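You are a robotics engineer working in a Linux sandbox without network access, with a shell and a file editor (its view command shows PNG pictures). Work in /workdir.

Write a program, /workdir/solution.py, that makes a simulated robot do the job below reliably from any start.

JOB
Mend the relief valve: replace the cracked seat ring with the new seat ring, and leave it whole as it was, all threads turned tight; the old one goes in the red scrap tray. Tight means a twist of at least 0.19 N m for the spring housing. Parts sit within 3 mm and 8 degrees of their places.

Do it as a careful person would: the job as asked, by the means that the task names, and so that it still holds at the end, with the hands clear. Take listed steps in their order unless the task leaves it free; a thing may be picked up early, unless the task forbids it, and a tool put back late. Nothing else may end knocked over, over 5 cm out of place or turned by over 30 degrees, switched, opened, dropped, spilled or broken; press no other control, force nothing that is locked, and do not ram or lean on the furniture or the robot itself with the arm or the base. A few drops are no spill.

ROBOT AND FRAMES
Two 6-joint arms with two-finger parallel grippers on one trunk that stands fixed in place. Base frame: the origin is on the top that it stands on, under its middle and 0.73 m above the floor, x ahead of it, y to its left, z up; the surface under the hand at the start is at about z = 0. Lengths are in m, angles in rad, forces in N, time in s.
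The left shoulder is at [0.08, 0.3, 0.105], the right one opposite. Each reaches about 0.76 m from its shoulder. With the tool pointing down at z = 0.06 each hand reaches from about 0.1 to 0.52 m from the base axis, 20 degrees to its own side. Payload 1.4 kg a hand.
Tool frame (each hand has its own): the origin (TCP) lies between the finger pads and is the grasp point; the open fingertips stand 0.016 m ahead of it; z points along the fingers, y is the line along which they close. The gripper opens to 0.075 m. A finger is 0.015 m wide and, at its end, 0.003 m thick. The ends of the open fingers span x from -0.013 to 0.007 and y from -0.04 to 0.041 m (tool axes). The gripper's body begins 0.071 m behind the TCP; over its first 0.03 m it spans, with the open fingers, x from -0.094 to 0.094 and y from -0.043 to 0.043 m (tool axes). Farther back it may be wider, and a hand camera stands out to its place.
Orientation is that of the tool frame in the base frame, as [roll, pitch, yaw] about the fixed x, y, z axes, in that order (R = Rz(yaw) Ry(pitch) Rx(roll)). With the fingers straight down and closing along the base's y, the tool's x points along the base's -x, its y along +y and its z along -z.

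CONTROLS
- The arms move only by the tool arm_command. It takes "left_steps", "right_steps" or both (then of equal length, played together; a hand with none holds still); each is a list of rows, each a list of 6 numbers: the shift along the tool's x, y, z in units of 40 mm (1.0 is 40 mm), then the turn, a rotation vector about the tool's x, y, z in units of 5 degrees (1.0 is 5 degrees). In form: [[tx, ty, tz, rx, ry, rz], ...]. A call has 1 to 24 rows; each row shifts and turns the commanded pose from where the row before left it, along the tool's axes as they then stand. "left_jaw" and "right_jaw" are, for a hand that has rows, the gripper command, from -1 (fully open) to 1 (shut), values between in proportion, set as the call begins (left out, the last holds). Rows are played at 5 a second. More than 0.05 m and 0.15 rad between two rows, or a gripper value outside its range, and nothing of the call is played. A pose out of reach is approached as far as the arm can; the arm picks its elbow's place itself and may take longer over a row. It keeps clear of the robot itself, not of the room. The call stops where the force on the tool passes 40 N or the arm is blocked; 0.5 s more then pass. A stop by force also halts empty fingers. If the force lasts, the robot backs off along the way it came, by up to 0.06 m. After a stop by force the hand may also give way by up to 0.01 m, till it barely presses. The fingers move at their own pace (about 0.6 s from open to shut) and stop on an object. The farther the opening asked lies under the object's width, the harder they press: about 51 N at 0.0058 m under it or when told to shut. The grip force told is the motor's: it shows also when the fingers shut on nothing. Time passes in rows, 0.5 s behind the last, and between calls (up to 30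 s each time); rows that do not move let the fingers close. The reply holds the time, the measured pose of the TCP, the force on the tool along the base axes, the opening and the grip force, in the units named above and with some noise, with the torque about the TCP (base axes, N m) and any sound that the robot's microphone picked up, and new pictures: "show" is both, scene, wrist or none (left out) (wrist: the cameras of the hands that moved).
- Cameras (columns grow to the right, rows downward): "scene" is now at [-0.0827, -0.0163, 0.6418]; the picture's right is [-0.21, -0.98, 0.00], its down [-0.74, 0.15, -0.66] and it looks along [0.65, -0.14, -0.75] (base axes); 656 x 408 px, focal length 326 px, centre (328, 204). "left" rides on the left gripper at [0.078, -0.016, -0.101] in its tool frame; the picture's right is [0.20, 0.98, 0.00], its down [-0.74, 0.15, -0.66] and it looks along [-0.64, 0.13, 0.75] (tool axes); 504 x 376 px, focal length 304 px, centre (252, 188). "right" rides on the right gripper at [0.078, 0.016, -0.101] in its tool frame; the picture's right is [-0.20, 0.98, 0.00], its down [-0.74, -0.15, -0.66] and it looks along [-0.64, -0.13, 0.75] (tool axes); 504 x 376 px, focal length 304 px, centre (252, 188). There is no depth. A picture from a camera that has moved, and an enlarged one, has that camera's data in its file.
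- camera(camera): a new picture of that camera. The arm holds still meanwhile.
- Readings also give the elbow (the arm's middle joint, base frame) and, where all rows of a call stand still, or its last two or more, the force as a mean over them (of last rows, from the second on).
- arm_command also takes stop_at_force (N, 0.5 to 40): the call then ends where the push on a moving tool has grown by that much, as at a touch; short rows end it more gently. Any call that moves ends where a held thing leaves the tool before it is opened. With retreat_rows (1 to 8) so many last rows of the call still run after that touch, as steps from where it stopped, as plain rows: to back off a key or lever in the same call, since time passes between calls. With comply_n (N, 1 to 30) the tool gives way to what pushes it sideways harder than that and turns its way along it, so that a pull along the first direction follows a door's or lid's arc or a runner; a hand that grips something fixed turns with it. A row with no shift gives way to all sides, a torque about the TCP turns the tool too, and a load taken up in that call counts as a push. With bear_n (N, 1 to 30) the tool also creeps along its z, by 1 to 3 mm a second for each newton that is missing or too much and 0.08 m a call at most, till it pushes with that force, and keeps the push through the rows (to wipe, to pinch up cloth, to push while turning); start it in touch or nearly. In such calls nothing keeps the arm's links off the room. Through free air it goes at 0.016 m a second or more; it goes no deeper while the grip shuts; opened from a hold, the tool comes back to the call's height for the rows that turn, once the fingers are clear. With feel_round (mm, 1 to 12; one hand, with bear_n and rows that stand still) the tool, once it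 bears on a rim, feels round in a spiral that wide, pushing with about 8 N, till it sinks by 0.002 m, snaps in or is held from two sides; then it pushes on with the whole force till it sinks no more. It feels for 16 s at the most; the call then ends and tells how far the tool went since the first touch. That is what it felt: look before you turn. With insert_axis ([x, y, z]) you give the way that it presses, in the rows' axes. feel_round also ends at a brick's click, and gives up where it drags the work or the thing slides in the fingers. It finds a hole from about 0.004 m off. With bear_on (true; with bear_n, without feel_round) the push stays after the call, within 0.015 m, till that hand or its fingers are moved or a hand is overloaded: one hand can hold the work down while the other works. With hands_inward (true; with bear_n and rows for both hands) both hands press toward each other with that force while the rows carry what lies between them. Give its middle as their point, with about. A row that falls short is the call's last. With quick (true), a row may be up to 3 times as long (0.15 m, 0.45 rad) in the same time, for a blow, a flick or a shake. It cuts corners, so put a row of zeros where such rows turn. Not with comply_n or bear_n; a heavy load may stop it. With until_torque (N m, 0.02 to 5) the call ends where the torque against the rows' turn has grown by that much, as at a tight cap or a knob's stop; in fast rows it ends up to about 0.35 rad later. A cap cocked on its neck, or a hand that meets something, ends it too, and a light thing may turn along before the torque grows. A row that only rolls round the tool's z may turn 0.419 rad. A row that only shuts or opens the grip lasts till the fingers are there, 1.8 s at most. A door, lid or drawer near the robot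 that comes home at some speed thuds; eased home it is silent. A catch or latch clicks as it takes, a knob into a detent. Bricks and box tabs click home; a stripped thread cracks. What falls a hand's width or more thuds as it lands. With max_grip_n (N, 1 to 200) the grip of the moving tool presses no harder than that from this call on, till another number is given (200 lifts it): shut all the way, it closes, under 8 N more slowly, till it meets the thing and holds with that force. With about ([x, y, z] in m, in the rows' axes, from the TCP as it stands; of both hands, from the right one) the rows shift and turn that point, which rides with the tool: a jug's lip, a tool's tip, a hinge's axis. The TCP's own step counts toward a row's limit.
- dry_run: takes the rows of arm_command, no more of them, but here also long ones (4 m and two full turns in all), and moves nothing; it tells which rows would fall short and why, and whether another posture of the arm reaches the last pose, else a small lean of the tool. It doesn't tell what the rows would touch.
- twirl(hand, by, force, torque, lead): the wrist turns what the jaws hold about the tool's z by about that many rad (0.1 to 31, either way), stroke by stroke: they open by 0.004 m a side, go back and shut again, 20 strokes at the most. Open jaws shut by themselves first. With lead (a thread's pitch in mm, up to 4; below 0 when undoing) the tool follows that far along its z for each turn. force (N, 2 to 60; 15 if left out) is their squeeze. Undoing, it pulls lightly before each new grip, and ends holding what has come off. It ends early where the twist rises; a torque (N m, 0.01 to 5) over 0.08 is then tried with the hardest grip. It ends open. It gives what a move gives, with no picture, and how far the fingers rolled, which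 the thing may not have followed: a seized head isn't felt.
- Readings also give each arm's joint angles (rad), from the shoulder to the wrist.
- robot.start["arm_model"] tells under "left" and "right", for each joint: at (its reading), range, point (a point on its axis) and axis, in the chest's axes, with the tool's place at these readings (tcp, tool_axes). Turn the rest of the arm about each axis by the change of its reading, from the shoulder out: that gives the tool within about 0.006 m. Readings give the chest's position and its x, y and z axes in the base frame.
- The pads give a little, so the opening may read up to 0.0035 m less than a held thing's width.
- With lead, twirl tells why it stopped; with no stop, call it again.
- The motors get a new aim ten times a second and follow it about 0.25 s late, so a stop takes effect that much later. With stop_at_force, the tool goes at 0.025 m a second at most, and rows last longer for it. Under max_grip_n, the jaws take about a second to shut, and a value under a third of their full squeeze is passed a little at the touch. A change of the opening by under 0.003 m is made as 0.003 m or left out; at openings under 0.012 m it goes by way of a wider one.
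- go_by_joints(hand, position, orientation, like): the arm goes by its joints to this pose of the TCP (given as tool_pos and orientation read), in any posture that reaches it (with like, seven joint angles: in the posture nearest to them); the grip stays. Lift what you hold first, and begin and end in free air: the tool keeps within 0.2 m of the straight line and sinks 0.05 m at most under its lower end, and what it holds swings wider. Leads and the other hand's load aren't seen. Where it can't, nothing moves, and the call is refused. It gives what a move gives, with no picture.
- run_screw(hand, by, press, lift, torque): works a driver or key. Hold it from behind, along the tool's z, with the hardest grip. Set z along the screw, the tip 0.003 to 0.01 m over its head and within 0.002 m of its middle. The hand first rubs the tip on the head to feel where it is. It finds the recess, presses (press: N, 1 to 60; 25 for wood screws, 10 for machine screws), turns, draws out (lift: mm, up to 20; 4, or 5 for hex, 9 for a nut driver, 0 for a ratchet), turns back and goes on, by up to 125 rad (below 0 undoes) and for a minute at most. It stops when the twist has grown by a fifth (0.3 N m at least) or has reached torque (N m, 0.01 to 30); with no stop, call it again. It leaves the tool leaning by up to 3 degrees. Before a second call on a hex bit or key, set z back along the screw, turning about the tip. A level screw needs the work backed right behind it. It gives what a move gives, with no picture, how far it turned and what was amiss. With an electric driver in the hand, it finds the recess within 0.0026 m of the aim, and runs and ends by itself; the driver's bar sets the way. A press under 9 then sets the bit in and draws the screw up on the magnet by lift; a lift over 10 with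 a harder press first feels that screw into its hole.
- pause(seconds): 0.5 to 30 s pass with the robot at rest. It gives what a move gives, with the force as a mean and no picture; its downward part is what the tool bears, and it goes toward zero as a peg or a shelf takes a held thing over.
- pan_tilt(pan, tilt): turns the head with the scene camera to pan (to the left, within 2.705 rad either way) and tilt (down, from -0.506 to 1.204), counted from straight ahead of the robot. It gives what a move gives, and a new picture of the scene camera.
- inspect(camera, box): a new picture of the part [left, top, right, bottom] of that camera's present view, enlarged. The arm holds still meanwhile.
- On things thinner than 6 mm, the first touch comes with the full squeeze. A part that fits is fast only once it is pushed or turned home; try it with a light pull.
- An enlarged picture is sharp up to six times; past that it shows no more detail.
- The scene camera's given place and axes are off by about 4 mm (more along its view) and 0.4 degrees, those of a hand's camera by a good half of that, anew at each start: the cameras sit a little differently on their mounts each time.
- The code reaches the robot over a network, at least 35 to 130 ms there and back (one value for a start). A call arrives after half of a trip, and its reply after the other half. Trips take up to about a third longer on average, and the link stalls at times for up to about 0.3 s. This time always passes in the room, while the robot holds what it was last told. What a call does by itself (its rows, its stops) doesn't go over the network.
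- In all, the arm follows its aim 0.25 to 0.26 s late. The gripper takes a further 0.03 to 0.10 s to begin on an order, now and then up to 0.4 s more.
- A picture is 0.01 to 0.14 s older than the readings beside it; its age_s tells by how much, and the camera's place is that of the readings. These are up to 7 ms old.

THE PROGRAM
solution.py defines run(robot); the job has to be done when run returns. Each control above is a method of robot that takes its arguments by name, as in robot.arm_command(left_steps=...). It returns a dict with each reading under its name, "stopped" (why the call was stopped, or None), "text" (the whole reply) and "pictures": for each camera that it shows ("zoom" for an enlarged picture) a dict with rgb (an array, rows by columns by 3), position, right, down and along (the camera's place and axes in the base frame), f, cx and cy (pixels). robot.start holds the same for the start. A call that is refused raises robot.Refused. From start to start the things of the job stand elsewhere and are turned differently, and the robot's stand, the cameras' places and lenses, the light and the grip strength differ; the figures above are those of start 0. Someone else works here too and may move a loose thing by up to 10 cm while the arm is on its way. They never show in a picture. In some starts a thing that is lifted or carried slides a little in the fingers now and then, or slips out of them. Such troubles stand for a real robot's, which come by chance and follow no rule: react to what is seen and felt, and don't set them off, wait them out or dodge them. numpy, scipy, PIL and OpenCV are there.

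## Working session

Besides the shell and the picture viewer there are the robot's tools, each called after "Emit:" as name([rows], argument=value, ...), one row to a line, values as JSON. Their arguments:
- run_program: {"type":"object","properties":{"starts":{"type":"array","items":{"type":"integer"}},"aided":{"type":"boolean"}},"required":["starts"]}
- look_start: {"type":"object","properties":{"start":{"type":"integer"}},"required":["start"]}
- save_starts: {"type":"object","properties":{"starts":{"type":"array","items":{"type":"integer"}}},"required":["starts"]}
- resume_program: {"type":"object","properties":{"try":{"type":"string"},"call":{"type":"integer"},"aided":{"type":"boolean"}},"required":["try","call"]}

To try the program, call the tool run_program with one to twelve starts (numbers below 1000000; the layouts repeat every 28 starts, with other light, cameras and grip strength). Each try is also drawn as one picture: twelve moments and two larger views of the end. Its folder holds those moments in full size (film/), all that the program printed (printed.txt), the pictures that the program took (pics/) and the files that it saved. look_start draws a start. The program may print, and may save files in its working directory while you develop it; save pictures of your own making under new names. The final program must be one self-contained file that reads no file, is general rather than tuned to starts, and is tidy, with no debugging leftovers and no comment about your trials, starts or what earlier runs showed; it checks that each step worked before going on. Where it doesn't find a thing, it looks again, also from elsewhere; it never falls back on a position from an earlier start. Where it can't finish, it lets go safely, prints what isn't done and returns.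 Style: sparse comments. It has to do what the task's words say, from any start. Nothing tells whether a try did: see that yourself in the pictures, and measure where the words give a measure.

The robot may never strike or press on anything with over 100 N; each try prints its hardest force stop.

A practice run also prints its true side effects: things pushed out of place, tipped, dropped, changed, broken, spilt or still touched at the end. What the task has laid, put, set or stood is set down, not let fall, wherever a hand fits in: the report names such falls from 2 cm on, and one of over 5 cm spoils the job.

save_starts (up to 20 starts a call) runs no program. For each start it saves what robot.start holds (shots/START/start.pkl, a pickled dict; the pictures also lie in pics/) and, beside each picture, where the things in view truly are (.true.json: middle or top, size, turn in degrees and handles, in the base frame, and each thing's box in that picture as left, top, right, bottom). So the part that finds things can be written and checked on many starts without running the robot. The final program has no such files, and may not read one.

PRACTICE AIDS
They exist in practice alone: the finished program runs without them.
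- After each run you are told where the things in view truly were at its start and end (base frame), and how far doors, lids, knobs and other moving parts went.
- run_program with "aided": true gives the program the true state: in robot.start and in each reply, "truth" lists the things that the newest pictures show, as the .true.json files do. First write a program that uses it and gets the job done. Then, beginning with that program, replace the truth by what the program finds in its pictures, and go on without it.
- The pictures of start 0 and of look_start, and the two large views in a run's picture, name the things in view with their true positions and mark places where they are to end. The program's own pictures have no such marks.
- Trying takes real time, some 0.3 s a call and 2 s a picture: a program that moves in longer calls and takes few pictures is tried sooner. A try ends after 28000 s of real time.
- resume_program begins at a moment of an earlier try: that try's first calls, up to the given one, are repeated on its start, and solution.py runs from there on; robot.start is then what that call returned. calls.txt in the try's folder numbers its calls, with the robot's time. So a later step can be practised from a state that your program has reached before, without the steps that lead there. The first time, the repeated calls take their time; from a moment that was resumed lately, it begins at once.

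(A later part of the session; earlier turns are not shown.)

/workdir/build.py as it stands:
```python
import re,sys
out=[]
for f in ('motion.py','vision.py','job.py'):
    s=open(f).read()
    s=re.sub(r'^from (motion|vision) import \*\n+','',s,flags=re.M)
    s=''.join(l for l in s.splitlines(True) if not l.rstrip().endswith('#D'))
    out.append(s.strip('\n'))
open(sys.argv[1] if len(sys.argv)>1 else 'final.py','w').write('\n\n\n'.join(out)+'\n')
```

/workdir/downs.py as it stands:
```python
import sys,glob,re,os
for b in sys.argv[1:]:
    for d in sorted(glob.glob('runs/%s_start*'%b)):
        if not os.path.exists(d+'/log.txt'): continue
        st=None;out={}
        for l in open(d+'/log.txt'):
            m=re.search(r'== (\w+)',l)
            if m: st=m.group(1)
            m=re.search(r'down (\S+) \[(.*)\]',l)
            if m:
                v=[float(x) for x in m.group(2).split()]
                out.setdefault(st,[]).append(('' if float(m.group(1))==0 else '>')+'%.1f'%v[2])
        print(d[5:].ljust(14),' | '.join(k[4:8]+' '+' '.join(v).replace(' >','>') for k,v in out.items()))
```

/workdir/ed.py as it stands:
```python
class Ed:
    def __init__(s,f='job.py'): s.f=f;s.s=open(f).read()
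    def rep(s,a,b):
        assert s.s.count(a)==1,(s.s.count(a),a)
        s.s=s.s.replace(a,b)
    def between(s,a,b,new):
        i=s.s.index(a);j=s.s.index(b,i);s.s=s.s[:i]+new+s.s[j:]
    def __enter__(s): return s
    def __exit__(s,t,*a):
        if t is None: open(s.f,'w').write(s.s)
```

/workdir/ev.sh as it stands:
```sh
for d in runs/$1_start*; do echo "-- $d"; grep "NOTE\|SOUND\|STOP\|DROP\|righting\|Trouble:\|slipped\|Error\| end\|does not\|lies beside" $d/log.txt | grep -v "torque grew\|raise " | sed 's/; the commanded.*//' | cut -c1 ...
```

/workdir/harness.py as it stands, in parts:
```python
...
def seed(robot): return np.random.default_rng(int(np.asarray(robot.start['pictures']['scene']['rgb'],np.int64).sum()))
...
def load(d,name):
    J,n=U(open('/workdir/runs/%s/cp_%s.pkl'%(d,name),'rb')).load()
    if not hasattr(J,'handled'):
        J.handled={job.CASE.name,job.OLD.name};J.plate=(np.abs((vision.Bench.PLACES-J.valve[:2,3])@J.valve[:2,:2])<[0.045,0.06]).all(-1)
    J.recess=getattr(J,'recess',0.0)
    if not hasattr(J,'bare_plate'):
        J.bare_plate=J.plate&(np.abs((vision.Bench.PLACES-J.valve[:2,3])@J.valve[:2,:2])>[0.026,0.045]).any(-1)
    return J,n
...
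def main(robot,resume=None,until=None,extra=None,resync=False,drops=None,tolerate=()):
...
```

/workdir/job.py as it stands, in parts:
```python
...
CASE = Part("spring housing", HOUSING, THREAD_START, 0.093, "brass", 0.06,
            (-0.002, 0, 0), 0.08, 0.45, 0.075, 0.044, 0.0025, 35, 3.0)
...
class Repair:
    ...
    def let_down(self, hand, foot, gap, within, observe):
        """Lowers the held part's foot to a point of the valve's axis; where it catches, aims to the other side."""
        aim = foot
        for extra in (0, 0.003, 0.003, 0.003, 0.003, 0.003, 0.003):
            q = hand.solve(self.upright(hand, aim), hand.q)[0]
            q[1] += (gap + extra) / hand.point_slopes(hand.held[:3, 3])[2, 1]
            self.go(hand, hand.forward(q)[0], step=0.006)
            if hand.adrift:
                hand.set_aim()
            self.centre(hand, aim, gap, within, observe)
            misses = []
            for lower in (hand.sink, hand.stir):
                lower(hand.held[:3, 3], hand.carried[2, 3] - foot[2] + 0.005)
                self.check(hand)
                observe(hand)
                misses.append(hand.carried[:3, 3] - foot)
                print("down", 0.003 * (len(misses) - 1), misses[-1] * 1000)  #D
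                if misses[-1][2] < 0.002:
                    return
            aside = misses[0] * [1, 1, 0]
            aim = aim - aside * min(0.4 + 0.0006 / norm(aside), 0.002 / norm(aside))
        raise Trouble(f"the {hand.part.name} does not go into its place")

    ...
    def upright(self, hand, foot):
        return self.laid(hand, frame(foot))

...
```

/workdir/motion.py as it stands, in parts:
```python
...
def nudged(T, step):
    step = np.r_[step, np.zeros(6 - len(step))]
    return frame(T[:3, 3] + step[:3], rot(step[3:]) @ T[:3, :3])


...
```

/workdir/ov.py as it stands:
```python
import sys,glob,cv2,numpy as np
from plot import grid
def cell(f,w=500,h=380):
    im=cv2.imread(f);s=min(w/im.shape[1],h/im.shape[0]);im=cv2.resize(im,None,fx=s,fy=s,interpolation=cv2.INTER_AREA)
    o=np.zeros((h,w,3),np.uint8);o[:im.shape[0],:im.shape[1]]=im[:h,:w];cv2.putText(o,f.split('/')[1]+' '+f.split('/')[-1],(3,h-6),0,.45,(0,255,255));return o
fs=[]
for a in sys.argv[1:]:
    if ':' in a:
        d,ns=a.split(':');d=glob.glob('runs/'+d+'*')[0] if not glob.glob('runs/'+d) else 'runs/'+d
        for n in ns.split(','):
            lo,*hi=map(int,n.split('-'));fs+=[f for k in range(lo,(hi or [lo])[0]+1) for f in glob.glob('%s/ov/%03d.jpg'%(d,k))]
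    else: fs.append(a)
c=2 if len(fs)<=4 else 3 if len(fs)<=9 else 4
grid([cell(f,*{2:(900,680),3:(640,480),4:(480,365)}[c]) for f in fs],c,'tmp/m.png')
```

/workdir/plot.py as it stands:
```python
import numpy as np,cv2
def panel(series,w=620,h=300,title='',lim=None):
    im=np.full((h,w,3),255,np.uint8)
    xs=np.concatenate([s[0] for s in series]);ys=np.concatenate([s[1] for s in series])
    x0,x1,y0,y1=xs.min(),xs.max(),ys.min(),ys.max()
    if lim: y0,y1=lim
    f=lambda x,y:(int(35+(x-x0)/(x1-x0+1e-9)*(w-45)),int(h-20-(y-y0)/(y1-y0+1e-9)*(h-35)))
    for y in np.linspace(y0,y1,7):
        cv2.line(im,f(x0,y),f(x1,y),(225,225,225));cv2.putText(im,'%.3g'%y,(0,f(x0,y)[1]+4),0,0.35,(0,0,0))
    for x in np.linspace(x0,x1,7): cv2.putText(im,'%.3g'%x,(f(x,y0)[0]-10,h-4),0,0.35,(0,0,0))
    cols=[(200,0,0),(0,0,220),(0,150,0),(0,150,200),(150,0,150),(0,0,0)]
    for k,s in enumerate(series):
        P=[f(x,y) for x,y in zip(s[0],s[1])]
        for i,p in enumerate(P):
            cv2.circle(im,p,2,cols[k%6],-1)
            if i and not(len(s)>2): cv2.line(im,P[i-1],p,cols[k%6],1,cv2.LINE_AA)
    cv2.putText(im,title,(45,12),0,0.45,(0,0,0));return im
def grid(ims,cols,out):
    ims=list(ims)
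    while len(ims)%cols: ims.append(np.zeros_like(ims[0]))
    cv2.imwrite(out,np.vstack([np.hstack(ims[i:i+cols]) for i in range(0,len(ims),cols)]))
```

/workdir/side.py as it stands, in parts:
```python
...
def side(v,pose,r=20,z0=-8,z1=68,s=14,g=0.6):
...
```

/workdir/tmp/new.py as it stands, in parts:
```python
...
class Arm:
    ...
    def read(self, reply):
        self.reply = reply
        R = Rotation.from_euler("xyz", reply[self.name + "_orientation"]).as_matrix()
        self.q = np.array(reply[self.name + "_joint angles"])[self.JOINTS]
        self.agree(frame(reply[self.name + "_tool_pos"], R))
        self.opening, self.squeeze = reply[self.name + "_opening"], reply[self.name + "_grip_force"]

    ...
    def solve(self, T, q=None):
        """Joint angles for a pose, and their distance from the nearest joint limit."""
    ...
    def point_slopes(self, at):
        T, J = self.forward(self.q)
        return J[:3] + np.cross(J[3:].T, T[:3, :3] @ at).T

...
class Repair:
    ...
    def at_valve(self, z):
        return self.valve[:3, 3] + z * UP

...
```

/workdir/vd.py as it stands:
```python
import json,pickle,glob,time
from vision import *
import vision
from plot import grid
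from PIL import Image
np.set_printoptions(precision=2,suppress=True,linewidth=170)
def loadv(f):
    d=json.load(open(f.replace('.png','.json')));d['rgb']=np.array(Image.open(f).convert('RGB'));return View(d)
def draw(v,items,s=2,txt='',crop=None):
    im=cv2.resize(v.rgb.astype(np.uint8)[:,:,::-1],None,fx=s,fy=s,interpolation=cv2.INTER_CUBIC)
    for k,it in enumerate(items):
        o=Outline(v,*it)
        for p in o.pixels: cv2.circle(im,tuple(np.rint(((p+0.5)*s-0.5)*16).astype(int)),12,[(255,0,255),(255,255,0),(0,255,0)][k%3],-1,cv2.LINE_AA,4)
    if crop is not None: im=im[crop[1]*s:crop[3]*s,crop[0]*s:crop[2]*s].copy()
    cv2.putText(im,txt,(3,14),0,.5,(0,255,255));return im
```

```bash
cd /workdir && python - <<'E'
from ed import Ed
with Ed('job.py') as e:
    e.rep('''        """Lowers the held part's foot to a point of the valve's axis; where it catches, aims to the other side."""
        aim = foot
        for extra in (0, 0.003, 0.003, 0.003, 0.003, 0.003, 0.003):
            q = hand.solve(self.upright(hand, aim), hand.q)[0]
            q[1] += (gap + extra) / hand.point_slopes(hand.held[:3, 3])[2, 1]
''','''        """Lowers the held part's foot to a point of the valve's axis.

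        Where it catches, aims to the other side, then farther and nearer, which a camera tells least well.
        """
        watcher = self.helper if hand.part is CASE else hand
        farther, correction = (foot - watcher.lens.eye) * [0.008, 0.008, 0], np.zeros(3)
        for attempt, depth in enumerate((0, 0, 1, -1, 2, -2, 0, 1, -1, 2, -2)):
            aim = foot + depth * farther + correction
            q = hand.solve(self.upright(hand, aim), hand.q)[0]
            q[1] += (gap + 0.003 * (attempt > 0)) / hand.point_slopes(hand.held[:3, 3])[2, 1]
''')
    e.rep('''            aside = misses[0] * [1, 1, 0]
            aim = aim - aside * min(0.4 + 0.0006 / norm(aside), 0.002 / norm(aside))
''','''            aside = misses[0] * [1, 1, 0] - depth * farther
            correction -= aside * min(0.4 + 0.0006 / norm(aside), 0.002 / norm(aside))
''')
E
for s in 4064 4065 4066 4068 4072; do awk -v s=$s 'BEGIN{p=0}{d=$2-p;p=$2; if($4=="arm_command"&&d>5.3&&d<6.0&&$2>280&&$2<480)o=o" "$1":"int($2)}END{print s,o}' runs/091_start$s/calls.txt; done
grep -h "housing at\|down" runs/075_start3508/log.txt | tail -3; grep -h "spring housing" runs/075_start3508/pics/000_scene.true.json 2>/dev/null | head -2; ls runs/075_start3508/pics | head -4; ls runs/065_start3026/pics | head -3
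python - <<'E'
import glob,re,os,numpy as np
Z=[]
for d in sorted(glob.glob('runs/0[6-8]*_start*')):
    if not os.path.exists(d+'/log.txt'): continue
    t=open(d+'/log.txt').read()
    if '== screw_on' not in t or '== fit_housing' not in t: continue
    m=re.findall(r'down (\S+) \[(.*)\]',t)
    if m: Z.append([float(x) for x in m[-1][1].split()]+[int(d[-4:]) if d[-4:].isdigit() else 0])
Z=np.array(Z);print(len(Z),np.percentile(Z[:,2],[0,5,25,50,75,95,100]),np.percentile(np.hypot(Z[:,0],Z[:,1]),[50,75,90,95,100]))
print(Z[np.argsort(-np.hypot(Z[:,0],Z[:,1]))[:8]].round(1))
E
```

```text
4064  284:438 288:456 292:475
4065 
4066  326:458
4068  270:410 274:428 278:447 282:466
4072 
[412 536] housing at [ 1.39  0.33 70.76] [-25.   -29.88]
[415 538] housing at [ 1.55 -2.46 55.67] [-3.43  4.66]
[415 538] down 0.0 [ 1.55 -2.46 -1.33]
000_left.json
000_left.png
000_right.json
000_right.png
000_left.json
000_left.png
000_right.json
83 [-2.42  -1.886 -1.76  -1.68  -1.625 -1.42   0.78 ] [0.31144823 0.57034387 0.77202307 0.95953297 2.90759351]
[[ 1.600e+00 -2.500e+00 -1.300e+00  3.508e+03]
 [-1.000e-01  1.100e+00 -2.400e+00  0.000e+00]
 [-7.000e-01  8.000e-01 -1.400e+00  4.012e+03]
 [-4.000e-01  1.000e+00 -1.400e+00  3.509e+03]
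 [-3.000e-01 -9.000e-01 -1.400e+00  3.025e+03]
 [-4.000e-01 -7.000e-01 -1.600e+00  3.025e+03]
 [-3.000e-01  8.000e-01 -1.400e+00  3.519e+03]
 [-3.000e-01 -7.000e-01 -1.700e+00  4.011e+03]]
```

```bash
cd /workdir && cat > solution.py <<'E'
import sys; sys.path.insert(0,'/workdir')
import harness,job,numpy as np
from motion import *
from PIL import Image
def run(robot):
    pic=np.asarray(robot.start['pictures']['scene']['rgb'],float)
    natural=any(np.abs(np.asarray(Image.open('/workdir/runs/%s/pics/000_scene.png'%d).convert('RGB'),float)-pic).mean()<4 for d in ('091_start4067','075_start3508','065_start3026'))
    b=0.0 if natural else float(harness.seed(robot).choice([-4,-3,3,4]))*1e-3
    print('injected bias',b)
    watch0=job.Repair.watch_housing;last=[None,None]
    def watch(s,hand):
        if last[0] is hand.held: hand.held=last[1]
        watch0(s,hand)
        line=(s.at_valve(0)-s.helper.lens.eye)*[1,1,0];line/=norm(line)
        last[1]=hand.held
        hand.held=last[0]=inv(hand.pose)@nudged(hand.carried,b*line)
    job.Repair.watch_housing=watch
    harness.main(robot)
E
```

```text
(no output)
```

Emit:
run_program(starts=[4067,3508,3026,4100,4101,4102,4103,4104,4105,4106,4107,4108])

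```text
start 4067: the program ran to its end; ended at 650 s after 387 calls; force stops 0; side effects: none; picture: runs/093_start4067/film.png
truly, at the start (base frame, m): new seat ring middle [0.325, -0.016, 0.006], turned 150.0 degrees; spring housing middle [0.33, 0.18, 0.097], turned -90.0 degrees; scrap top [0.283, -0.127, 0.004], turned -95.0 degrees; ear defenders middle [0.42, -0.31, 0.041], turned -78.0 degrees; small parts board middle [0.34, 0.4, 0.015], turned -90.0 degrees; red scrap tray middle [0.283, -0.127, 0.018], turned -95.0 degrees; relief valve leaflet middle [0.581, 0.047, 0.133], turned -80.0 degrees; hex key set middle [0.54, 0.6, 0.014], turned -80.0 degrees; spring clamp middle [0.369, 0.7, 0.012], turned -20.0 degrees
truly, at the end (base frame, m): spring housing middle [0.33, 0.18, 0.097], turned -91.0 degrees; cracked seat ring middle [0.28, -0.125, 0.01], turned -135.0 degrees; scrap top [0.283, -0.127, 0.004], turned -95.0 degrees; ear defenders middle [0.42, -0.31, 0.041], turned -78.0 degrees; small parts board middle [0.34, 0.4, 0.015], turned -90.0 degrees; red scrap tray middle [0.283, -0.127, 0.018], turned -95.0 degrees; spring clamp middle [0.369, 0.7, 0.012], turned -20.0 degrees; hex key set middle [0.54, 0.6, 0.014], turned -80.0 degrees; relief valve leaflet middle [0.581, 0.047, 0.133], turned -80.0 degrees
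injected bias 0.0

start 3508: the program ran to its end; ended at 592 s after 331 calls; force stops 0; side effects: none; picture: runs/093_start3508/film.png
truly, at the start (base frame, m): new seat ring middle [0.424, 0.066, 0.006], turned 86.0 degrees; spring housing middle [0.33, -0.02, 0.097], turned -90.0 degrees; scrap top [0.373, -0.186, 0.004], turned 0.0 degrees; small parts board middle [0.34, 0.2, 0.015], turned -90.0 degrees; red scrap tray middle [0.373, -0.186, 0.018], turned 0.0 degrees; hex key set middle [0.54, 0.4, 0.014], turned -80.0 degrees; spring clamp middle [0.369, 0.5, 0.012], turned -20.0 degrees; ear defenders middle [0.42, -0.51, 0.041], turned -78.0 degrees; relief valve leaflet middle [0.573, 0.107, 0.133], turned -90.0 degrees; air silencer middle [0.35, 0.705, 0.044], turned -90.0 degrees; wheel valve middle [0.261, 0.713, 0.045], turned -98.0 degrees
truly, at the end (base frame, m): spring housing middle [0.33, -0.02, 0.097], turned -92.0 degrees; cracked seat ring middle [0.372, -0.184, 0.01], turned -116.0 degrees; scrap top [0.373, -0.186, 0.004], turned 0.0 degrees; small parts board middle [0.34, 0.2, 0.015], turned -90.0 degrees; ear defenders middle [0.42, -0.51, 0.041], turned -78.0 degrees; red scrap tray middle [0.373, -0.186, 0.018], turned 0.0 degrees; spring clamp middle [0.369, 0.5, 0.012], turned -20.0 degrees; hex key set middle [0.54, 0.4, 0.014], turned -80.0 degrees; relief valve leaflet middle [0.573, 0.107, 0.133], turned -90.0 degrees
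injected bias 0.0

start 3026: the program ran to its end; ended at 594 s after 349 calls; force stops 0; side effects: none; picture: runs/093_start3026/film.png
truly, at the start (base frame, m): new seat ring middle [0.237, -0.038, 0.006], turned -57.0 degrees; spring housing middle [0.33, -0.02, 0.097], turned -90.0 degrees; scrap top [0.356, -0.222, 0.004], turned -104.0 degrees; red scrap tray middle [0.356, -0.222, 0.018], turned -104.0 degrees; small parts board middle [0.34, 0.2, 0.015], turned -90.0 degrees; hex key set middle [0.54, 0.4, 0.014], turned -80.0 degrees; spring clamp middle [0.369, 0.5, 0.012], turned -20.0 degrees; ear defenders middle [0.42, -0.51, 0.041], turned -78.0 degrees; relief valve leaflet middle [0.592, -0.131, 0.133], turned -91.0 degrees
truly, at the end (base frame, m): spring housing middle [0.33, -0.02, 0.097], turned -91.0 degrees; cracked seat ring middle [0.356, -0.223, 0.01], turned -121.0 degrees; scrap top [0.356, -0.222, 0.004], turned -104.0 degrees; red scrap tray middle [0.356, -0.222, 0.018], turned -104.0 degrees; small parts board middle [0.34, 0.2, 0.015], turned -90.0 degrees; ear defenders middle [0.42, -0.51, 0.041], turned -78.0 degrees; spring clamp middle [0.369, 0.5, 0.012], turned -20.0 degrees; hex key set middle [0.54, 0.4, 0.014], turned -80.0 degrees; relief valve leaflet middle [0.592, -0.131, 0.133], turned -91.0 degrees
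injected bias 0.0

start 4100: the program ran to its end; ended at 626 s after 355 calls; force stops 0; side effects: none; picture: runs/093_start4100/film.png
truly, at the start (base frame, m): new seat ring middle [0.401, -0.05, 0.006], turned 37.0 degrees; spring housing middle [0.33, -0.02, 0.097], turned -90.0 degrees; scrap top [0.342, -0.226, 0.004], turned -115.0 degrees; red scrap tray middle [0.342, -0.226, 0.018], turned -115.0 degrees; small parts board middle [0.34, 0.2, 0.015], turned -90.0 degrees; hex key set middle [0.54, 0.4, 0.014], turned -80.0 degrees; spring clamp middle [0.369, 0.5, 0.012], turned -20.0 degrees; ear defenders middle [0.42, -0.51, 0.041], turned -78.0 degrees; relief valve leaflet middle [0.614, -0.119, 0.133], turned -88.0 degrees; air silencer middle [0.35, 0.705, 0.044], turned -90.0 degrees; wheel valve middle [0.261, 0.713, 0.045], turned -98.0 degrees
truly, at the end (base frame, m): spring housing middle [0.33, -0.02, 0.097], turned -92.0 degrees; cracked seat ring middle [0.344, -0.231, 0.01], turned -122.0 degrees; scrap top [0.342, -0.226, 0.004], turned -115.0 degrees; red scrap tray middle [0.342, -0.226, 0.018], turned -115.0 degrees; small parts board middle [0.34, 0.2, 0.015], turned -90.0 degrees; ear defenders middle [0.42, -0.51, 0.041], turned -78.0 degrees; spring clamp middle [0.369, 0.5, 0.012], turned -20.0 degrees; hex key set middle [0.54, 0.4, 0.014], turned -80.0 degrees; relief valve leaflet middle [0.614, -0.119, 0.133], turned -88.0 degrees
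injected bias 0.004

start 4101: the program ran to its end; ended at 741 s after 557 calls; force stops 0; side effects: none; picture: runs/093_start4101/film.png
truly, at the start (base frame, m): new seat ring middle [0.236, 0.069, 0.006], turned 152.0 degrees; spring housing middle [0.33, -0.02, 0.097], turned -90.0 degrees; scrap top [0.272, -0.191, 0.004], turned -73.0 degrees; small parts board middle [0.34, 0.2, 0.015], turned -90.0 degrees; red scrap tray middle [0.272, -0.191, 0.018], turned -73.0 degrees; hex key set middle [0.54, 0.4, 0.014], turned -80.0 degrees; spring clamp middle [0.369, 0.5, 0.012], turned -20.0 degrees; ear defenders middle [0.42, -0.51, 0.041], turned -78.0 degrees; relief valve leaflet middle [0.566, -0.022, 0.133], turned -102.0 degrees
truly, at the end (base frame, m): spring housing middle [0.33, -0.02, 0.097], turned -92.0 degrees; cracked seat ring middle [0.274, -0.19, 0.01], turned -109.0 degrees; scrap top [0.272, -0.191, 0.004], turned -73.0 degrees; small parts board middle [0.34, 0.2, 0.015], turned -90.0 degrees; ear defenders middle [0.42, -0.51, 0.041], turned -78.0 degrees; spring clamp middle [0.369, 0.5, 0.012], turned -20.0 degrees; red scrap tray middle [0.272, -0.191, 0.018], turned -73.0 degrees; hex key set middle [0.54, 0.4, 0.014], turned -80.0 degrees; relief valve leaflet middle [0.566, -0.022, 0.133], turned -102.0 degrees
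injected bias -0.004

start 4102: the program ran to its end; ended at 667 s after 422 calls; force stops 0; side effects: none; picture: runs/093_start4102/film.png
truly, at the start (base frame, m): new seat ring middle [0.288, -0.124, 0.006], turned 45.0 degrees; spring housing middle [0.33, -0.02, 0.097], turned -90.0 degrees; scrap top [0.359, -0.238, 0.004], turned 78.0 degrees; red scrap tray middle [0.359, -0.238, 0.018], turned 78.0 degrees; small parts board middle [0.34, 0.2, 0.015], turned -90.0 degrees; hex key set middle [0.54, 0.4, 0.014], turned -80.0 degrees; spring clamp middle [0.369, 0.5, 0.012], turned -20.0 degrees; ear defenders middle [0.42, -0.51, 0.041], turned -78.0 degrees; relief valve leaflet middle [0.607, -0.051, 0.133], turned -91.0 degrees
truly, at the end (base frame, m): spring housing middle [0.33, -0.02, 0.097], turned -97.0 degrees; cracked seat ring middle [0.361, -0.236, 0.01], turned -126.0 degrees; scrap top [0.359, -0.238, 0.004], turned 78.0 degrees; red scrap tray middle [0.359, -0.238, 0.018], turned 78.0 degrees; small parts board middle [0.34, 0.2, 0.015], turned -90.0 degrees; ear defenders middle [0.42, -0.51, 0.041], turned -78.0 degrees; spring clamp middle [0.369, 0.5, 0.012], turned -20.0 degrees; hex key set middle [0.54, 0.4, 0.014], turned -80.0 degrees; relief valve leaflet middle [0.607, -0.051, 0.133], turned -91.0 degrees
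injected bias 0.004

start 4103: the program ran to its end; ended at 635 s after 366 calls; force stops 0; side effects: none; picture: runs/093_start4103/film.png
truly, at the start (base frame, m): new seat ring middle [0.421, 0.004, 0.006], turned 30.0 degrees; spring housing middle [0.33, -0.02, 0.097], turned -90.0 degrees; scrap top [0.338, -0.226, 0.004], turned -85.0 degrees; red scrap tray middle [0.338, -0.226, 0.018], turned -85.0 degrees; small parts board middle [0.34, 0.2, 0.015], turned -90.0 degrees; hex key set middle [0.54, 0.4, 0.014], turned -80.0 degrees; spring clamp middle [0.369, 0.5, 0.012], turned -20.0 degrees; ear defenders middle [0.42, -0.51, 0.041], turned -78.0 degrees; relief valve leaflet middle [0.574, 0.033, 0.133], turned -88.0 degrees; air silencer middle [0.35, 0.705, 0.044], turned -90.0 degrees; wheel valve middle [0.261, 0.713, 0.045], turned -98.0 degrees
truly, at the end (base frame, m): spring housing middle [0.33, -0.02, 0.097], turned -92.0 degrees; cracked seat ring middle [0.34, -0.225, 0.01], turned -121.0 degrees; scrap top [0.338, -0.226, 0.004], turned -85.0 degrees; red scrap tray middle [0.338, -0.226, 0.018], turned -85.0 degrees; small parts board middle [0.34, 0.2, 0.015], turned -90.0 degrees; ear defenders middle [0.42, -0.51, 0.041], turned -78.0 degrees; spring clamp middle [0.369, 0.5, 0.012], turned -20.0 degrees; hex key set middle [0.54, 0.4, 0.014], turned -80.0 degrees; relief valve leaflet middle [0.574, 0.033, 0.133], turned -88.0 degrees
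injected bias -0.003

start 4104: the program ran to its end; ended at 633 s after 373 calls; force stops 0; side effects: none; picture: runs/093_start4104/film.png
truly, at the start (base frame, m): new seat ring middle [0.426, -0.141, 0.006], turned -179.0 degrees; spring housing middle [0.33, -0.02, 0.097], turned -90.0 degrees; scrap top [0.149, -0.121, 0.004], turned 143.0 degrees; small parts board middle [0.34, 0.2, 0.015], turned -90.0 degrees; hex key set middle [0.54, 0.4, 0.014], turned -80.0 degrees; spring clamp middle [0.369, 0.5, 0.012], turned -20.0 degrees; ear defenders middle [0.42, -0.51, 0.041], turned -78.0 degrees; red scrap tray middle [0.149, -0.121, 0.018], turned 143.0 degrees; relief valve leaflet middle [0.617, -0.03, 0.133], turned -88.0 degrees
truly, at the end (base frame, m): spring housing middle [0.33, -0.02, 0.097], turned -89.0 degrees; cracked seat ring middle [0.159, -0.127, 0.01], turned -73.0 degrees; scrap top [0.149, -0.121, 0.004], turned 143.0 degrees; small parts board middle [0.34, 0.2, 0.015], turned -90.0 degrees; ear defenders middle [0.42, -0.51, 0.041], turned -78.0 degrees; spring clamp middle [0.369, 0.5, 0.012], turned -20.0 degrees; hex key set middle [0.54, 0.4, 0.014], turned -80.0 degrees; red scrap tray middle [0.149, -0.121, 0.018], turned 143.0 degrees; relief valve leaflet middle [0.617, -0.03, 0.133], turned -88.0 degrees
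injected bias 0.004

start 4105: the program ran to its end; ended at 591 s after 346 calls; force stops 0; side effects: none; picture: runs/093_start4105/film.png
truly, at the start (base frame, m): new seat ring middle [0.209, 0.177, 0.006], turned 59.0 degrees; spring housing middle [0.33, 0.18, 0.097], turned -90.0 degrees; scrap top [0.302, -0.095, 0.004], turned -109.0 degrees; ear defenders middle [0.42, -0.31, 0.041], turned -78.0 degrees; small parts board middle [0.34, 0.4, 0.015], turned -90.0 degrees; relief valve leaflet middle [0.589, 0.191, 0.133], turned -90.0 degrees; red scrap tray middle [0.302, -0.095, 0.018], turned -109.0 degrees; hex key set middle [0.54, 0.6, 0.014], turned -80.0 degrees; spring clamp middle [0.369, 0.7, 0.012], turned -20.0 degrees
truly, at the end (base frame, m): spring housing middle [0.33, 0.18, 0.097], turned -87.0 degrees; cracked seat ring middle [0.307, -0.094, 0.01], turned -125.0 degrees; scrap top [0.302, -0.095, 0.004], turned -109.0 degrees; ear defenders middle [0.42, -0.31, 0.041], turned -78.0 degrees; small parts board middle [0.34, 0.4, 0.015], turned -90.0 degrees; red scrap tray middle [0.302, -0.095, 0.018], turned -109.0 degrees; spring clamp middle [0.369, 0.7, 0.012], turned -20.0 degrees; hex key set middle [0.54, 0.6, 0.014], turned -80.0 degrees; relief valve leaflet middle [0.589, 0.191, 0.133], turned -90.0 degrees
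injected bias -0.004

start 4106: the program ran to its end; ended at 617 s after 338 calls; force stops 0; side effects: none; picture: runs/093_start4106/film.png
truly, at the start (base frame, m): new seat ring middle [0.363, -0.134, 0.006], turned -76.0 degrees; spring housing middle [0.33, -0.02, 0.097], turned -90.0 degrees; scrap top [0.175, -0.02, 0.004], turned 104.0 degrees; small parts board middle [0.34, 0.2, 0.015], turned -90.0 degrees; hex key set middle [0.54, 0.4, 0.014], turned -80.0 degrees; spring clamp middle [0.369, 0.5, 0.012], turned -20.0 degrees; ear defenders middle [0.42, -0.51, 0.041], turned -78.0 degrees; relief valve leaflet middle [0.531, -0.001, 0.133], turned -88.0 degrees; red scrap tray middle [0.175, -0.02, 0.018], turned 104.0 degrees; air silencer middle [0.35, 0.705, 0.044], turned -90.0 degrees; wheel valve middle [0.261, 0.713, 0.045], turned -98.0 degrees
truly, at the end (base frame, m): spring housing middle [0.33, -0.02, 0.097], turned -89.0 degrees; cracked seat ring middle [0.176, -0.021, 0.01], turned -68.0 degrees; scrap top [0.175, -0.02, 0.004], turned 104.0 degrees; small parts board middle [0.34, 0.2, 0.015], turned -90.0 degrees; ear defenders middle [0.42, -0.51, 0.041], turned -78.0 degrees; spring clamp middle [0.369, 0.5, 0.012], turned -20.0 degrees; hex key set middle [0.54, 0.4, 0.014], turned -80.0 degrees; relief valve leaflet middle [0.531, -0.001, 0.133], turned -88.0 degrees; red scrap tray middle [0.175, -0.02, 0.018], turned 104.0 degrees
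injected bias -0.003

start 4107: the program ran to its end; ended at 690 s after 444 calls; force stops 0; side effects: none; picture: runs/093_start4107/film.png
truly, at the start (base frame, m): new seat ring middle [0.273, 0.051, 0.006], turned 44.0 degrees; spring housing middle [0.33, -0.02, 0.097], turned -90.0 degrees; scrap top [0.158, -0.069, 0.004], turned -74.0 degrees; small parts board middle [0.34, 0.2, 0.015], turned -90.0 degrees; hex key set middle [0.54, 0.4, 0.014], turned -80.0 degrees; spring clamp middle [0.369, 0.5, 0.012], turned -20.0 degrees; ear defenders middle [0.42, -0.51, 0.041], turned -78.0 degrees; relief valve leaflet middle [0.568, 0.082, 0.133], turned -95.0 degrees; red scrap tray middle [0.158, -0.069, 0.018], turned -74.0 degrees; air silencer middle [0.35, 0.705, 0.044], turned -90.0 degrees
truly, at the end (base frame, m): spring housing middle [0.33, -0.02, 0.097], turned -89.0 degrees; cracked seat ring middle [0.159, -0.07, 0.01], turned -69.0 degrees; scrap top [0.158, -0.069, 0.004], turned -74.0 degrees; small parts board middle [0.34, 0.2, 0.015], turned -90.0 degrees; ear defenders middle [0.42, -0.51, 0.041], turned -78.0 degrees; spring clamp middle [0.369, 0.5, 0.012], turned -20.0 degrees; hex key set middle [0.54, 0.4, 0.014], turned -80.0 degrees; relief valve leaflet middle [0.568, 0.082, 0.133], turned -95.0 degrees; red scrap tray middle [0.158, -0.069, 0.018], turned -74.0 degrees
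injected bias 0.004

start 4108: the program ran to its end; ended at 623 s after 348 calls; force stops 0; side effects: none; picture: runs/093_start4108/film.png
truly, at the start (base frame, m): new seat ring middle [0.227, 0.034, 0.006], turned 146.0 degrees; spring housing middle [0.33, -0.02, 0.097], turned -90.0 degrees; scrap top [0.35, -0.198, 0.004], turned 61.0 degrees; red scrap tray middle [0.35, -0.198, 0.018], turned 61.0 degrees; small parts board middle [0.34, 0.2, 0.015], turned -90.0 degrees; hex key set middle [0.54, 0.4, 0.014], turned -80.0 degrees; spring clamp middle [0.369, 0.5, 0.012], turned -20.0 degrees; ear defenders middle [0.42, -0.51, 0.041], turned -78.0 degrees; relief valve leaflet middle [0.59, -0.141, 0.133], turned -89.0 degrees; air silencer middle [0.35, 0.705, 0.044], turned -90.0 degrees; wheel valve middle [0.261, 0.713, 0.045], turned -98.0 degrees
truly, at the end (base frame, m): spring housing middle [0.33, -0.02, 0.097], turned -91.0 degrees; cracked seat ring middle [0.348, -0.198, 0.01], turned -116.0 degrees; scrap top [0.35, -0.198, 0.004], turned 61.0 degrees; small parts board middle [0.34, 0.2, 0.015], turned -90.0 degrees; ear defenders middle [0.42, -0.51, 0.041], turned -78.0 degrees; red scrap tray middle [0.35, -0.198, 0.018], turned 61.0 degrees; spring clamp middle [0.369, 0.5, 0.012], turned -20.0 degrees; hex key set middle [0.54, 0.4, 0.014], turned -80.0 degrees; relief valve leaflet middle [0.59, -0.141, 0.133], turned -89.0 degrees
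injected bias 0.003
```

```bash
cd /workdir && python downs.py 093 && sh ev.sh 093 | cut -c1-200; for s in 4067 4101 4102 4107; do echo == $s; sed -n '/== fit_housing/,/== screw_on/p' runs/093_start$s/log.txt | grep "down" | sed 's/.*down//' | tr -s ' ' | tr '\n' ';'; echo; done; grep -l "Traceback\|give_up" runs/093_*/log.txt
```

```text
093_start3026  new_ -0.6 | popp 0.1 | hous -3.4 -3.4 -1.9
093_start3508  new_ -0.4 | popp 0.3 | hous -4.1 -5.4 -1.7
093_start4067  new_ -0.5 | popp 0.6 | hous -6.2 -6.4 -1.6
093_start4100  new_ -0.2 | popp 0.5 | hous -5.2 -3.8 4.2>4.2 4.0>4.2 -1.7
093_start4101  new_ -0.4 | popp 0.2 | hous -4.9 -4.3 4.2>4.1 4.0>4.0 4.3>4.2 4.3>4.1 4.7>4.7 -1.7
093_start4102  new_ -0.6 | popp 0.2 | hous -5.3 4.3>4.3 -3.6 4.3>4.4 4.5>-0.5
093_start4103  new_ -0.1 | popp 0.3 | hous -7.2 -6.5 4.0>3.9 4.0>3.9 3.9>3.4 -1.9
093_start4104  new_ -0.5 | popp -0.1 | hous -6.0 -4.1 4.4>4.2 4.2>4.2 -1.5
093_start4105  new_ -0.3 | popp 0.1 | hous -4.7 -4.5 4.3>4.3 -0.3
093_start4106  new_ -0.2 | popp 0.0 | hous -6.5 -5.7 4.0>3.9 4.0>-0.6
093_start4107  new_ -0.6 | popp 0.2 | hous -4.5 4.1>-4.0 4.2>4.1 4.1>4.2 4.2>4.2 4.2>4.3 -1.7
093_start4108  new_ -0.3 | popp 0.3 | hous -3.0 -4.9 4.2>-1.6
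-- runs/093_start3026
[349 594] end
-- runs/093_start3508
[331 591] end
-- runs/093_start4067
[387 650] end
-- runs/093_start4100
[355 626] end
-- runs/093_start4101
[158 284]   STOP arm_command stopped in row 1 (right hand): the held thing left the tool
[557 740] end
-- runs/093_start4102
[247 361]   STOP arm_command stopped in row 6 (right hand): the held thing left the tool
[248 363] the spring housing slipped out of the fingers
[422 667] end
-- runs/093_start4103
[366 635] end
-- runs/093_start4104
[146 278]   NOTE right hand out of reach, approached as far as the arm can: row 3 (row 3: the arm would meet the robot's body; short by 0.005 m and 0.0 rad)
[373 633] end
-- runs/093_start4105
[346 591] end
-- runs/093_start4106
[338 616] end
-- runs/093_start4107
[444 690] end
-- runs/093_start4108
[348 623] end
== 4067
 0.0 [-1.73 -0.67 -6.2 ]; 0.0 [-1.25 -0.24 -6.36]; 0.0 [-0.34 -0.73 -1.55];
== 4101
 0.0 [-1.9 0.88 -4.87]; 0.0 [-0.26 -0.04 -4.33]; 0.0 [0.29 0.49 4.17]; 0.003 [0.48 0.68 4.13]; 0.0 [-0.4 -0.26 4.01]; 0.003 [0.18 0.62 3.96]; 0.0 [0.9 0.03 4.31]; 0.003 [1.21 0.25 4.18]; 0.0 [-0.26 0.17 4.27]; 0.003 [0.65 1.13 4.14]; 0.0 [0.47 0.15 4.73]; 0.003 [1.49 1.33 4.67]; 0.0 [-2.71 2.82 -1.72];
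== 4102
 0.0 [-0.15 -0.92 -5.33]; 0.0 [-0.84 0.88 4.26]; 0.003 [0.27 1.68 4.3 ]; 0.0 [ 0.17 -0. -3.56]; 0.0 [0.26 0.42 4.33]; 0.003 [2.57 1.7 4.41]; 0.0 [ 0.01 -0.1 4.47]; 0.003 [ 2.17 -2.48 -0.49];
== 4107
 0.0 [-1.79 -0.38 -4.47]; 0.0 [-1.28 0.1 4.06]; 0.003 [ 0.23 0.82 -3.97]; 0.0 [ 0.34 -0.44 4.17]; 0.003 [1.68 0. 4.12]; 0.0 [-0.55 -0.42 4.13]; 0.003 [0.12 0.12 4.21]; 0.0 [ 1.45 -0.03 4.18]; 0.003 [2.16 0.37 4.2 ]; 0.0 [-0.22 0.26 4.25]; 0.003 [1.02 1.29 4.32]; 0.0 [ 2.79 -2.89 -1.73];
```

```bash
cd /workdir && python build.py solution.py && diff solution.py old/solution_091.py; awk 'length>120' solution.py | wc -l; python -c "import ast;ast.parse(open('solution.py').read())"
```

```text
1236,1243c1236,1238
<         """Lowers the held part's foot to a point of the valve's axis.
< 
<         Where it catches, aims to the other side, then farther and nearer, which a camera tells least well.
<         """
<         watcher = self.helper if hand.part is CASE else hand
<         farther, correction = (foot - watcher.lens.eye) * [0.008, 0.008, 0], np.zeros(3)
<         for attempt, depth in enumerate((0, 0, 1, -1, 2, -2, 0, 1, -1, 2, -2)):
<             aim = foot + depth * farther + correction
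---
>         """Lowers the held part's foot to a point of the valve's axis; where it catches, aims to the other side."""
>         aim = foot
>         for extra in (0, 0.003, 0.003, 0.003, 0.003, 0.003, 0.003):
1245c1240
<             q[1] += (gap + 0.003 * (attempt > 0)) / hand.point_slopes(hand.held[:3, 3])[2, 1]
---
>             q[1] += (gap + extra) / hand.point_slopes(hand.held[:3, 3])[2, 1]
1258,1259c1253,1254
<             aside = misses[0] * [1, 1, 0] - depth * farther
<             correction -= aside * min(0.4 + 0.0006 / norm(aside), 0.002 / norm(aside))
---
>             aside = misses[0] * [1, 1, 0]
>             aim = aim - aside * min(0.4 + 0.0006 / norm(aside), 0.002 / norm(aside))
0
```

```bash
cd /workdir && grep -v "fit[0-9]" runs/093_start4102/log.txt | sed -n '/== fit_housing/,$p' | grep -v "housing at\|miss\|held \[" | cut -c1-130 | head -48; echo ======; grep "==" runs/093_start4101/log.txt | tr '\n' ' '; echo; sed -n '/== scrap_old/,/== fit_new/p' runs/093_start4101/log.txt | cut -c1-140 | head -40
```

```text
[228 342] == fit_housing
[234 346] choose [ 0.19 -0.03  0.  ] swing 0.00 lean 0.45 merit 3.0
[246 359] lift risen 11.6 slid [ 0.03  0.08 -0.16 -1.29 -0.86  0.2 ] op 44.6
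[247 361]   STOP arm_command stopped in row 6 (right hand): the held thing left the tool; the commanded pose is now the measured o
[248 363] the spring housing slipped out of the fingers
[261 375] choose [ 0.18 -0.02  0.  ] swing 0.00 lean 0.45 merit 3.0
[273 389] lift risen 1.3 slid [16.38 -0.33 12.02  2.85 23.7  -2.13] op 43.4
[273 389] hand rose 19.353195873824667
[283 400] choose [ 0.18 -0.02  0.  ] swing 0.00 lean 0.45 merit 3.0
[296 414] lift risen 11.9 slid [ 0.08  0.04  0.21 -2.43  3.4  -0.38] op 44.2
[301 418] label -6
[305 420] label now 0
[305 420] choose [ 0.33 -0.03  0.  ] swing 0.00 lean 0.60 merit 3.0
[315 427] down 0.0 [-0.15 -0.92 -5.33]
[324 433] down 0.0 [-0.84  0.88  4.26]
[327 438] down 0.003 [0.27 1.68 4.3 ]
[336 443] down 0.0 [ 0.17 -0.   -3.56]
[342 446] down 0.0 [0.26 0.42 4.33]
[345 452] down 0.003 [2.57 1.7  4.41]
[357 459] down 0.0 [ 0.01 -0.1   4.47]
[360 464] down 0.003 [ 2.17 -2.48 -0.49]
[364 471] == screw_on
[372 491] stroke 2.33 -> -0.71 (-0.72) Mz 0.06 op 43.4
[376 510] stroke 2.33 -> -0.71 (-0.72) Mz 0.07 op 44.2
[380 529] stroke 2.33 -> -0.70 (-0.72) Mz 0.05 op 44.6
[384 548] stroke 2.33 -> -0.70 (-0.72) Mz 0.05 op 44.8
[388 565] stroke 2.33 -> -0.70 (-0.72) Mz 0.1 op 44.6
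[393 585] stroke 2.33 -> -0.70 (-0.72) Mz 0.11 op 43.4
[397 603] stroke 2.33 -> -0.70 (-0.72) Mz 0.16 op 44.2
[402 623] stroke 2.33 -> -0.70 (-0.72) Mz 0.07 op 44.6
[406 637]   STOP arm_command stopped in row 7 (right hand): the torque grew by the amount asked; the commanded pose is now the mea
[406 637] stroke 2.33 -> 1.64 (-0.72) Mz -0.14 op 44.6
[411 653]   STOP arm_command stopped in row 6 (right hand): the torque grew by the amount asked; the commanded pose is now the mea
[411 653] stroke 1.08 -> 0.66 (0.48) Mz 0.07 op 43.4
[417 661]   STOP arm_command stopped in row 3 (right hand): the torque grew by the amount asked; the commanded pose is now the mea
[417 661] stroke 1.08 -> 1.07 (0.48) Mz -0.01 op 44.2
[422 667] final foot 49.3
[422 667] left offsets [  5.62   1.05   5.07   4.22  46.49 -41.51] shift [  3.76 -10.13  -0.77]
[422 667] right offsets [ 7.99  5.51 12.24 53.16 35.56  4.22] shift [15.22 -3.78  0.87]
[422 667] end
======
[0 0] == prepare [22 28] == remove_housing [96 216] == remove_poppet [114 236] == scrap_old_ring [179 305] == fit_new_ring [223 345] == fit_poppet [265 376] == fit_housing [504 560] == screw_on 
[114 236] == scrap_old_ring
[117 239] choose [ 0.34 -0.02  0.06] swing 0.00 lean 0.30 merit 3.0
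[120 243]   fit024 sight_boss.s sup 0.90 [-0.9  0.3  0.5  0.3  0.9  1.7]
[122 244]   fit025 sight_boss.s sup 0.93 [-1.7  0.9 -0.8 -1.6  2.6  2.1]
[141 266] choose [ 0.34 -0.02  0.06] swing 0.00 lean 0.30 merit 3.0
[145 269]   fit026 sight_boss.s sup 0.87 [ 1.5 -0.7  1.2  1.4 -2.2 -3.1]
[147 270]   fit027 sight_boss.s sup 0.92 [-0.  -0.7 -1.1 -3.7  0.8 -0.9]
[158 284]   STOP arm_command stopped in row 1 (right hand): the held thing left the tool; the commanded pose is now the measured one
[163 289]   fit028 sight_boss.s sup 0.95 [-0.9  0.6  0.4  0.8  0.6  0.8]
[164 289]   fit029 see_held sup 0.88 [ 0.2  0.1 -0.4  4.9 -4.7 -0. ]
[164 289] held [ 0.58  0.06 18.91] axis [-0.28  0.   -0.96] op 23.7
[166 291]   fit030 see_held sup 0.81 [ 0.1  0.2 -0.4  5.7 -6.1 -0. ]
[166 291] held [ 0.22 -0.   19.39] axis [-0.27  0.   -0.96] op 23.7
[166 291] lift risen 11.0 slid [-0.36 -0.06  0.48  0.73 -9.19  0.43] op 23.7
[166 291] choose [ 0.28 -0.19  0.  ] swing 0.00 lean 0.30 merit 1.5
[179 305] in tray True
[179 305] == fit_new_ring
```

```bash
cd /workdir && python - <<'E'
import pickle,numpy as np
np.set_printoptions(precision=1,suppress=True,linewidth=170)
M=pickle.load(open('runs/093_start4101/mot.pkl','rb'))
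for m in M:
    if 120<=m['n']<=166:
        T=m['pose'];p=T[:3,3]+T[:3,:3]@[0,0,0.012]
        print(m['n'],m['h'][0],p*1e3,'op %.1f'%(m['op']*1e3),m['grip'],m['F'],'yz %.0f'%(T[2,1]*1e3))
E
grep "find_fingers" runs/093_start4101/log.txt; python ov.py 093_start4101:25-28
```

```text
121 r [335.6 -17.1  74. ] op 49.8 0.0 [0.1, -0.1, 2.4] yz -1
123 r [335.7 -17.7  67.4] op 49.8 0.2 [-1.9, -1.9, -0.3] yz -3
124 r [336.7 -18.3  68.1] op 49.8 0.1 [-1.5, -1.6, -1.9] yz -3
125 r [336.9 -16.   68.1] op 49.8 0.1 [1.1, 1.1, 1.3] yz -0
126 r [337.4 -16.5  68. ] op 49.8 0.1 [-0.1, -1.0, -1.0] yz -2
127 r [337.3 -16.4  68.1] op 30.9 16.0 [-0.1, -0.9, 0.6] yz -2
128 r [337.3 -16.4  68.1] op 30.9 16.5 [-0.1, -0.2, 0.7] yz -2
129 r [337.5 -16.6  68.1] op 42.0 0.0 [0.8, 0.6, 1.7] yz -1
130 r [337.7 -16.7  68.5] op 42.0 0.3 [0.5, -0.6, -1.8] yz -0
131 r [337.6 -16.7  68.1] op 42.0 0.1 [-1.1, -1.2, -0.8] yz -1
132 r [337.8 -16.8  68.2] op 30.6 16.1 [0.1, 0.0, 0.9] yz -1
133 r [337.8 -16.8  68.2] op 30.6 16.0 [0.1, 0.3, 1.4] yz -1
134 r [337.7 -16.9  68.1] op 41.7 0.0 [0.1, 0.6, 0.5] yz -1
135 r [337.8 -17.   68.7] op 41.7 0.0 [-0.3, 0.3, -1.0] yz -0
136 r [338.2 -17.2  68.3] op 41.7 0.0 [-2.6, -1.7, -0.3] yz -1
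137 r [338.  -17.1  68.4] op 30.3 16.6 [0.3, -0.9, 0.8] yz 0
138 r [338.  -17.1  68.4] op 30.3 15.5 [-0.8, -0.2, 1.0] yz 0
139 r [337.9 -17.   68.5] op 42.3 0.1 [-0.2, -0.5, -0.5] yz 0
140 r [338.1 -17.1  68.9] op 42.3 0.0 [-1.7, -2.3, -2.5] yz 0
142 r [337.9 -17.2 126.8] op 50.4 0.0 [-5.5, -6.7, -5.5] yz -2
143 r [327.6 -26.  127.1] op 50.4 0.0 [6.8, 5.6, 3.6] yz -2
144 r [326.7 -28.4 115.8] op 50.4 0.3 [4.0, 3.6, 2.1] yz 2
146 r [336.4 -17.8  73.5] op 50.4 0.1 [0.1, 0.7, 2.6] yz -1
148 r [335.  -17.2  68.4] op 50.4 0.0 [3.7, 3.4, 1.6] yz -2
149 r [336.2 -17.2  68.4] op 50.4 0.0 [-0.8, -0.7, -0.8] yz -4
150 r [336.2 -16.6  68.5] op 50.4 0.0 [-0.3, 0.6, -0.4] yz -2
151 r [336.4 -16.7  68.4] op 50.4 0.1 [-0.1, 0.2, 0.8] yz -2
152 r [336.  -16.4  68.4] op 29.7 15.7 [1.0, -1.1, 1.5] yz 2
153 r [336.  -16.4  68.4] op 29.7 16.0 [0.1, 0.3, -0.1] yz 2
154 r [335.9 -16.4  68.4] op 41.7 0.1 [0.5, 0.5, 0.3] yz 2
155 r [335.6 -16.6  69.1] op 41.7 0.0 [0.2, 1.3, -1.8] yz 2
156 r [335.6 -16.6  68.6] op 41.7 0.1 [1.4, 1.7, 0.1] yz 2
157 r [335.8 -16.7  68.6] op 29.4 14.7 [-0.6, -0.9, -0.4] yz 2
158 r [335.9 -16.8  68.7] op 23.7 16.8 [-0.1, -0.7, 0.9] yz 2
159 r [335.8 -16.7  68.7] op 41.7 0.1 [0.9, -0.2, 1.3] yz 2
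160 r [335.8 -16.9  69.1] op 41.7 0.0 [-0.6, 0.2, -2.2] yz 2
161 r [335.5 -16.4  68.8] op 41.7 0.1 [0.8, 0.6, 0.6] yz 1
162 r [336.  -16.8  68.9] op 23.7 15.8 [-1.0, 0.1, 0.1] yz 2
165 r [336.2 -17.6  79.8] op 23.7 15.6 [0.9, -0.7, -1.8] yz 1
[3 1]   fit002 find_fingers sup 0.94 [ 0.3 -1.5  2.3  0.   0.   0. ]
[6 5]   fit003 find_fingers sup 0.96 [-2.   1.9  0.3  0.   0.   0. ]
```

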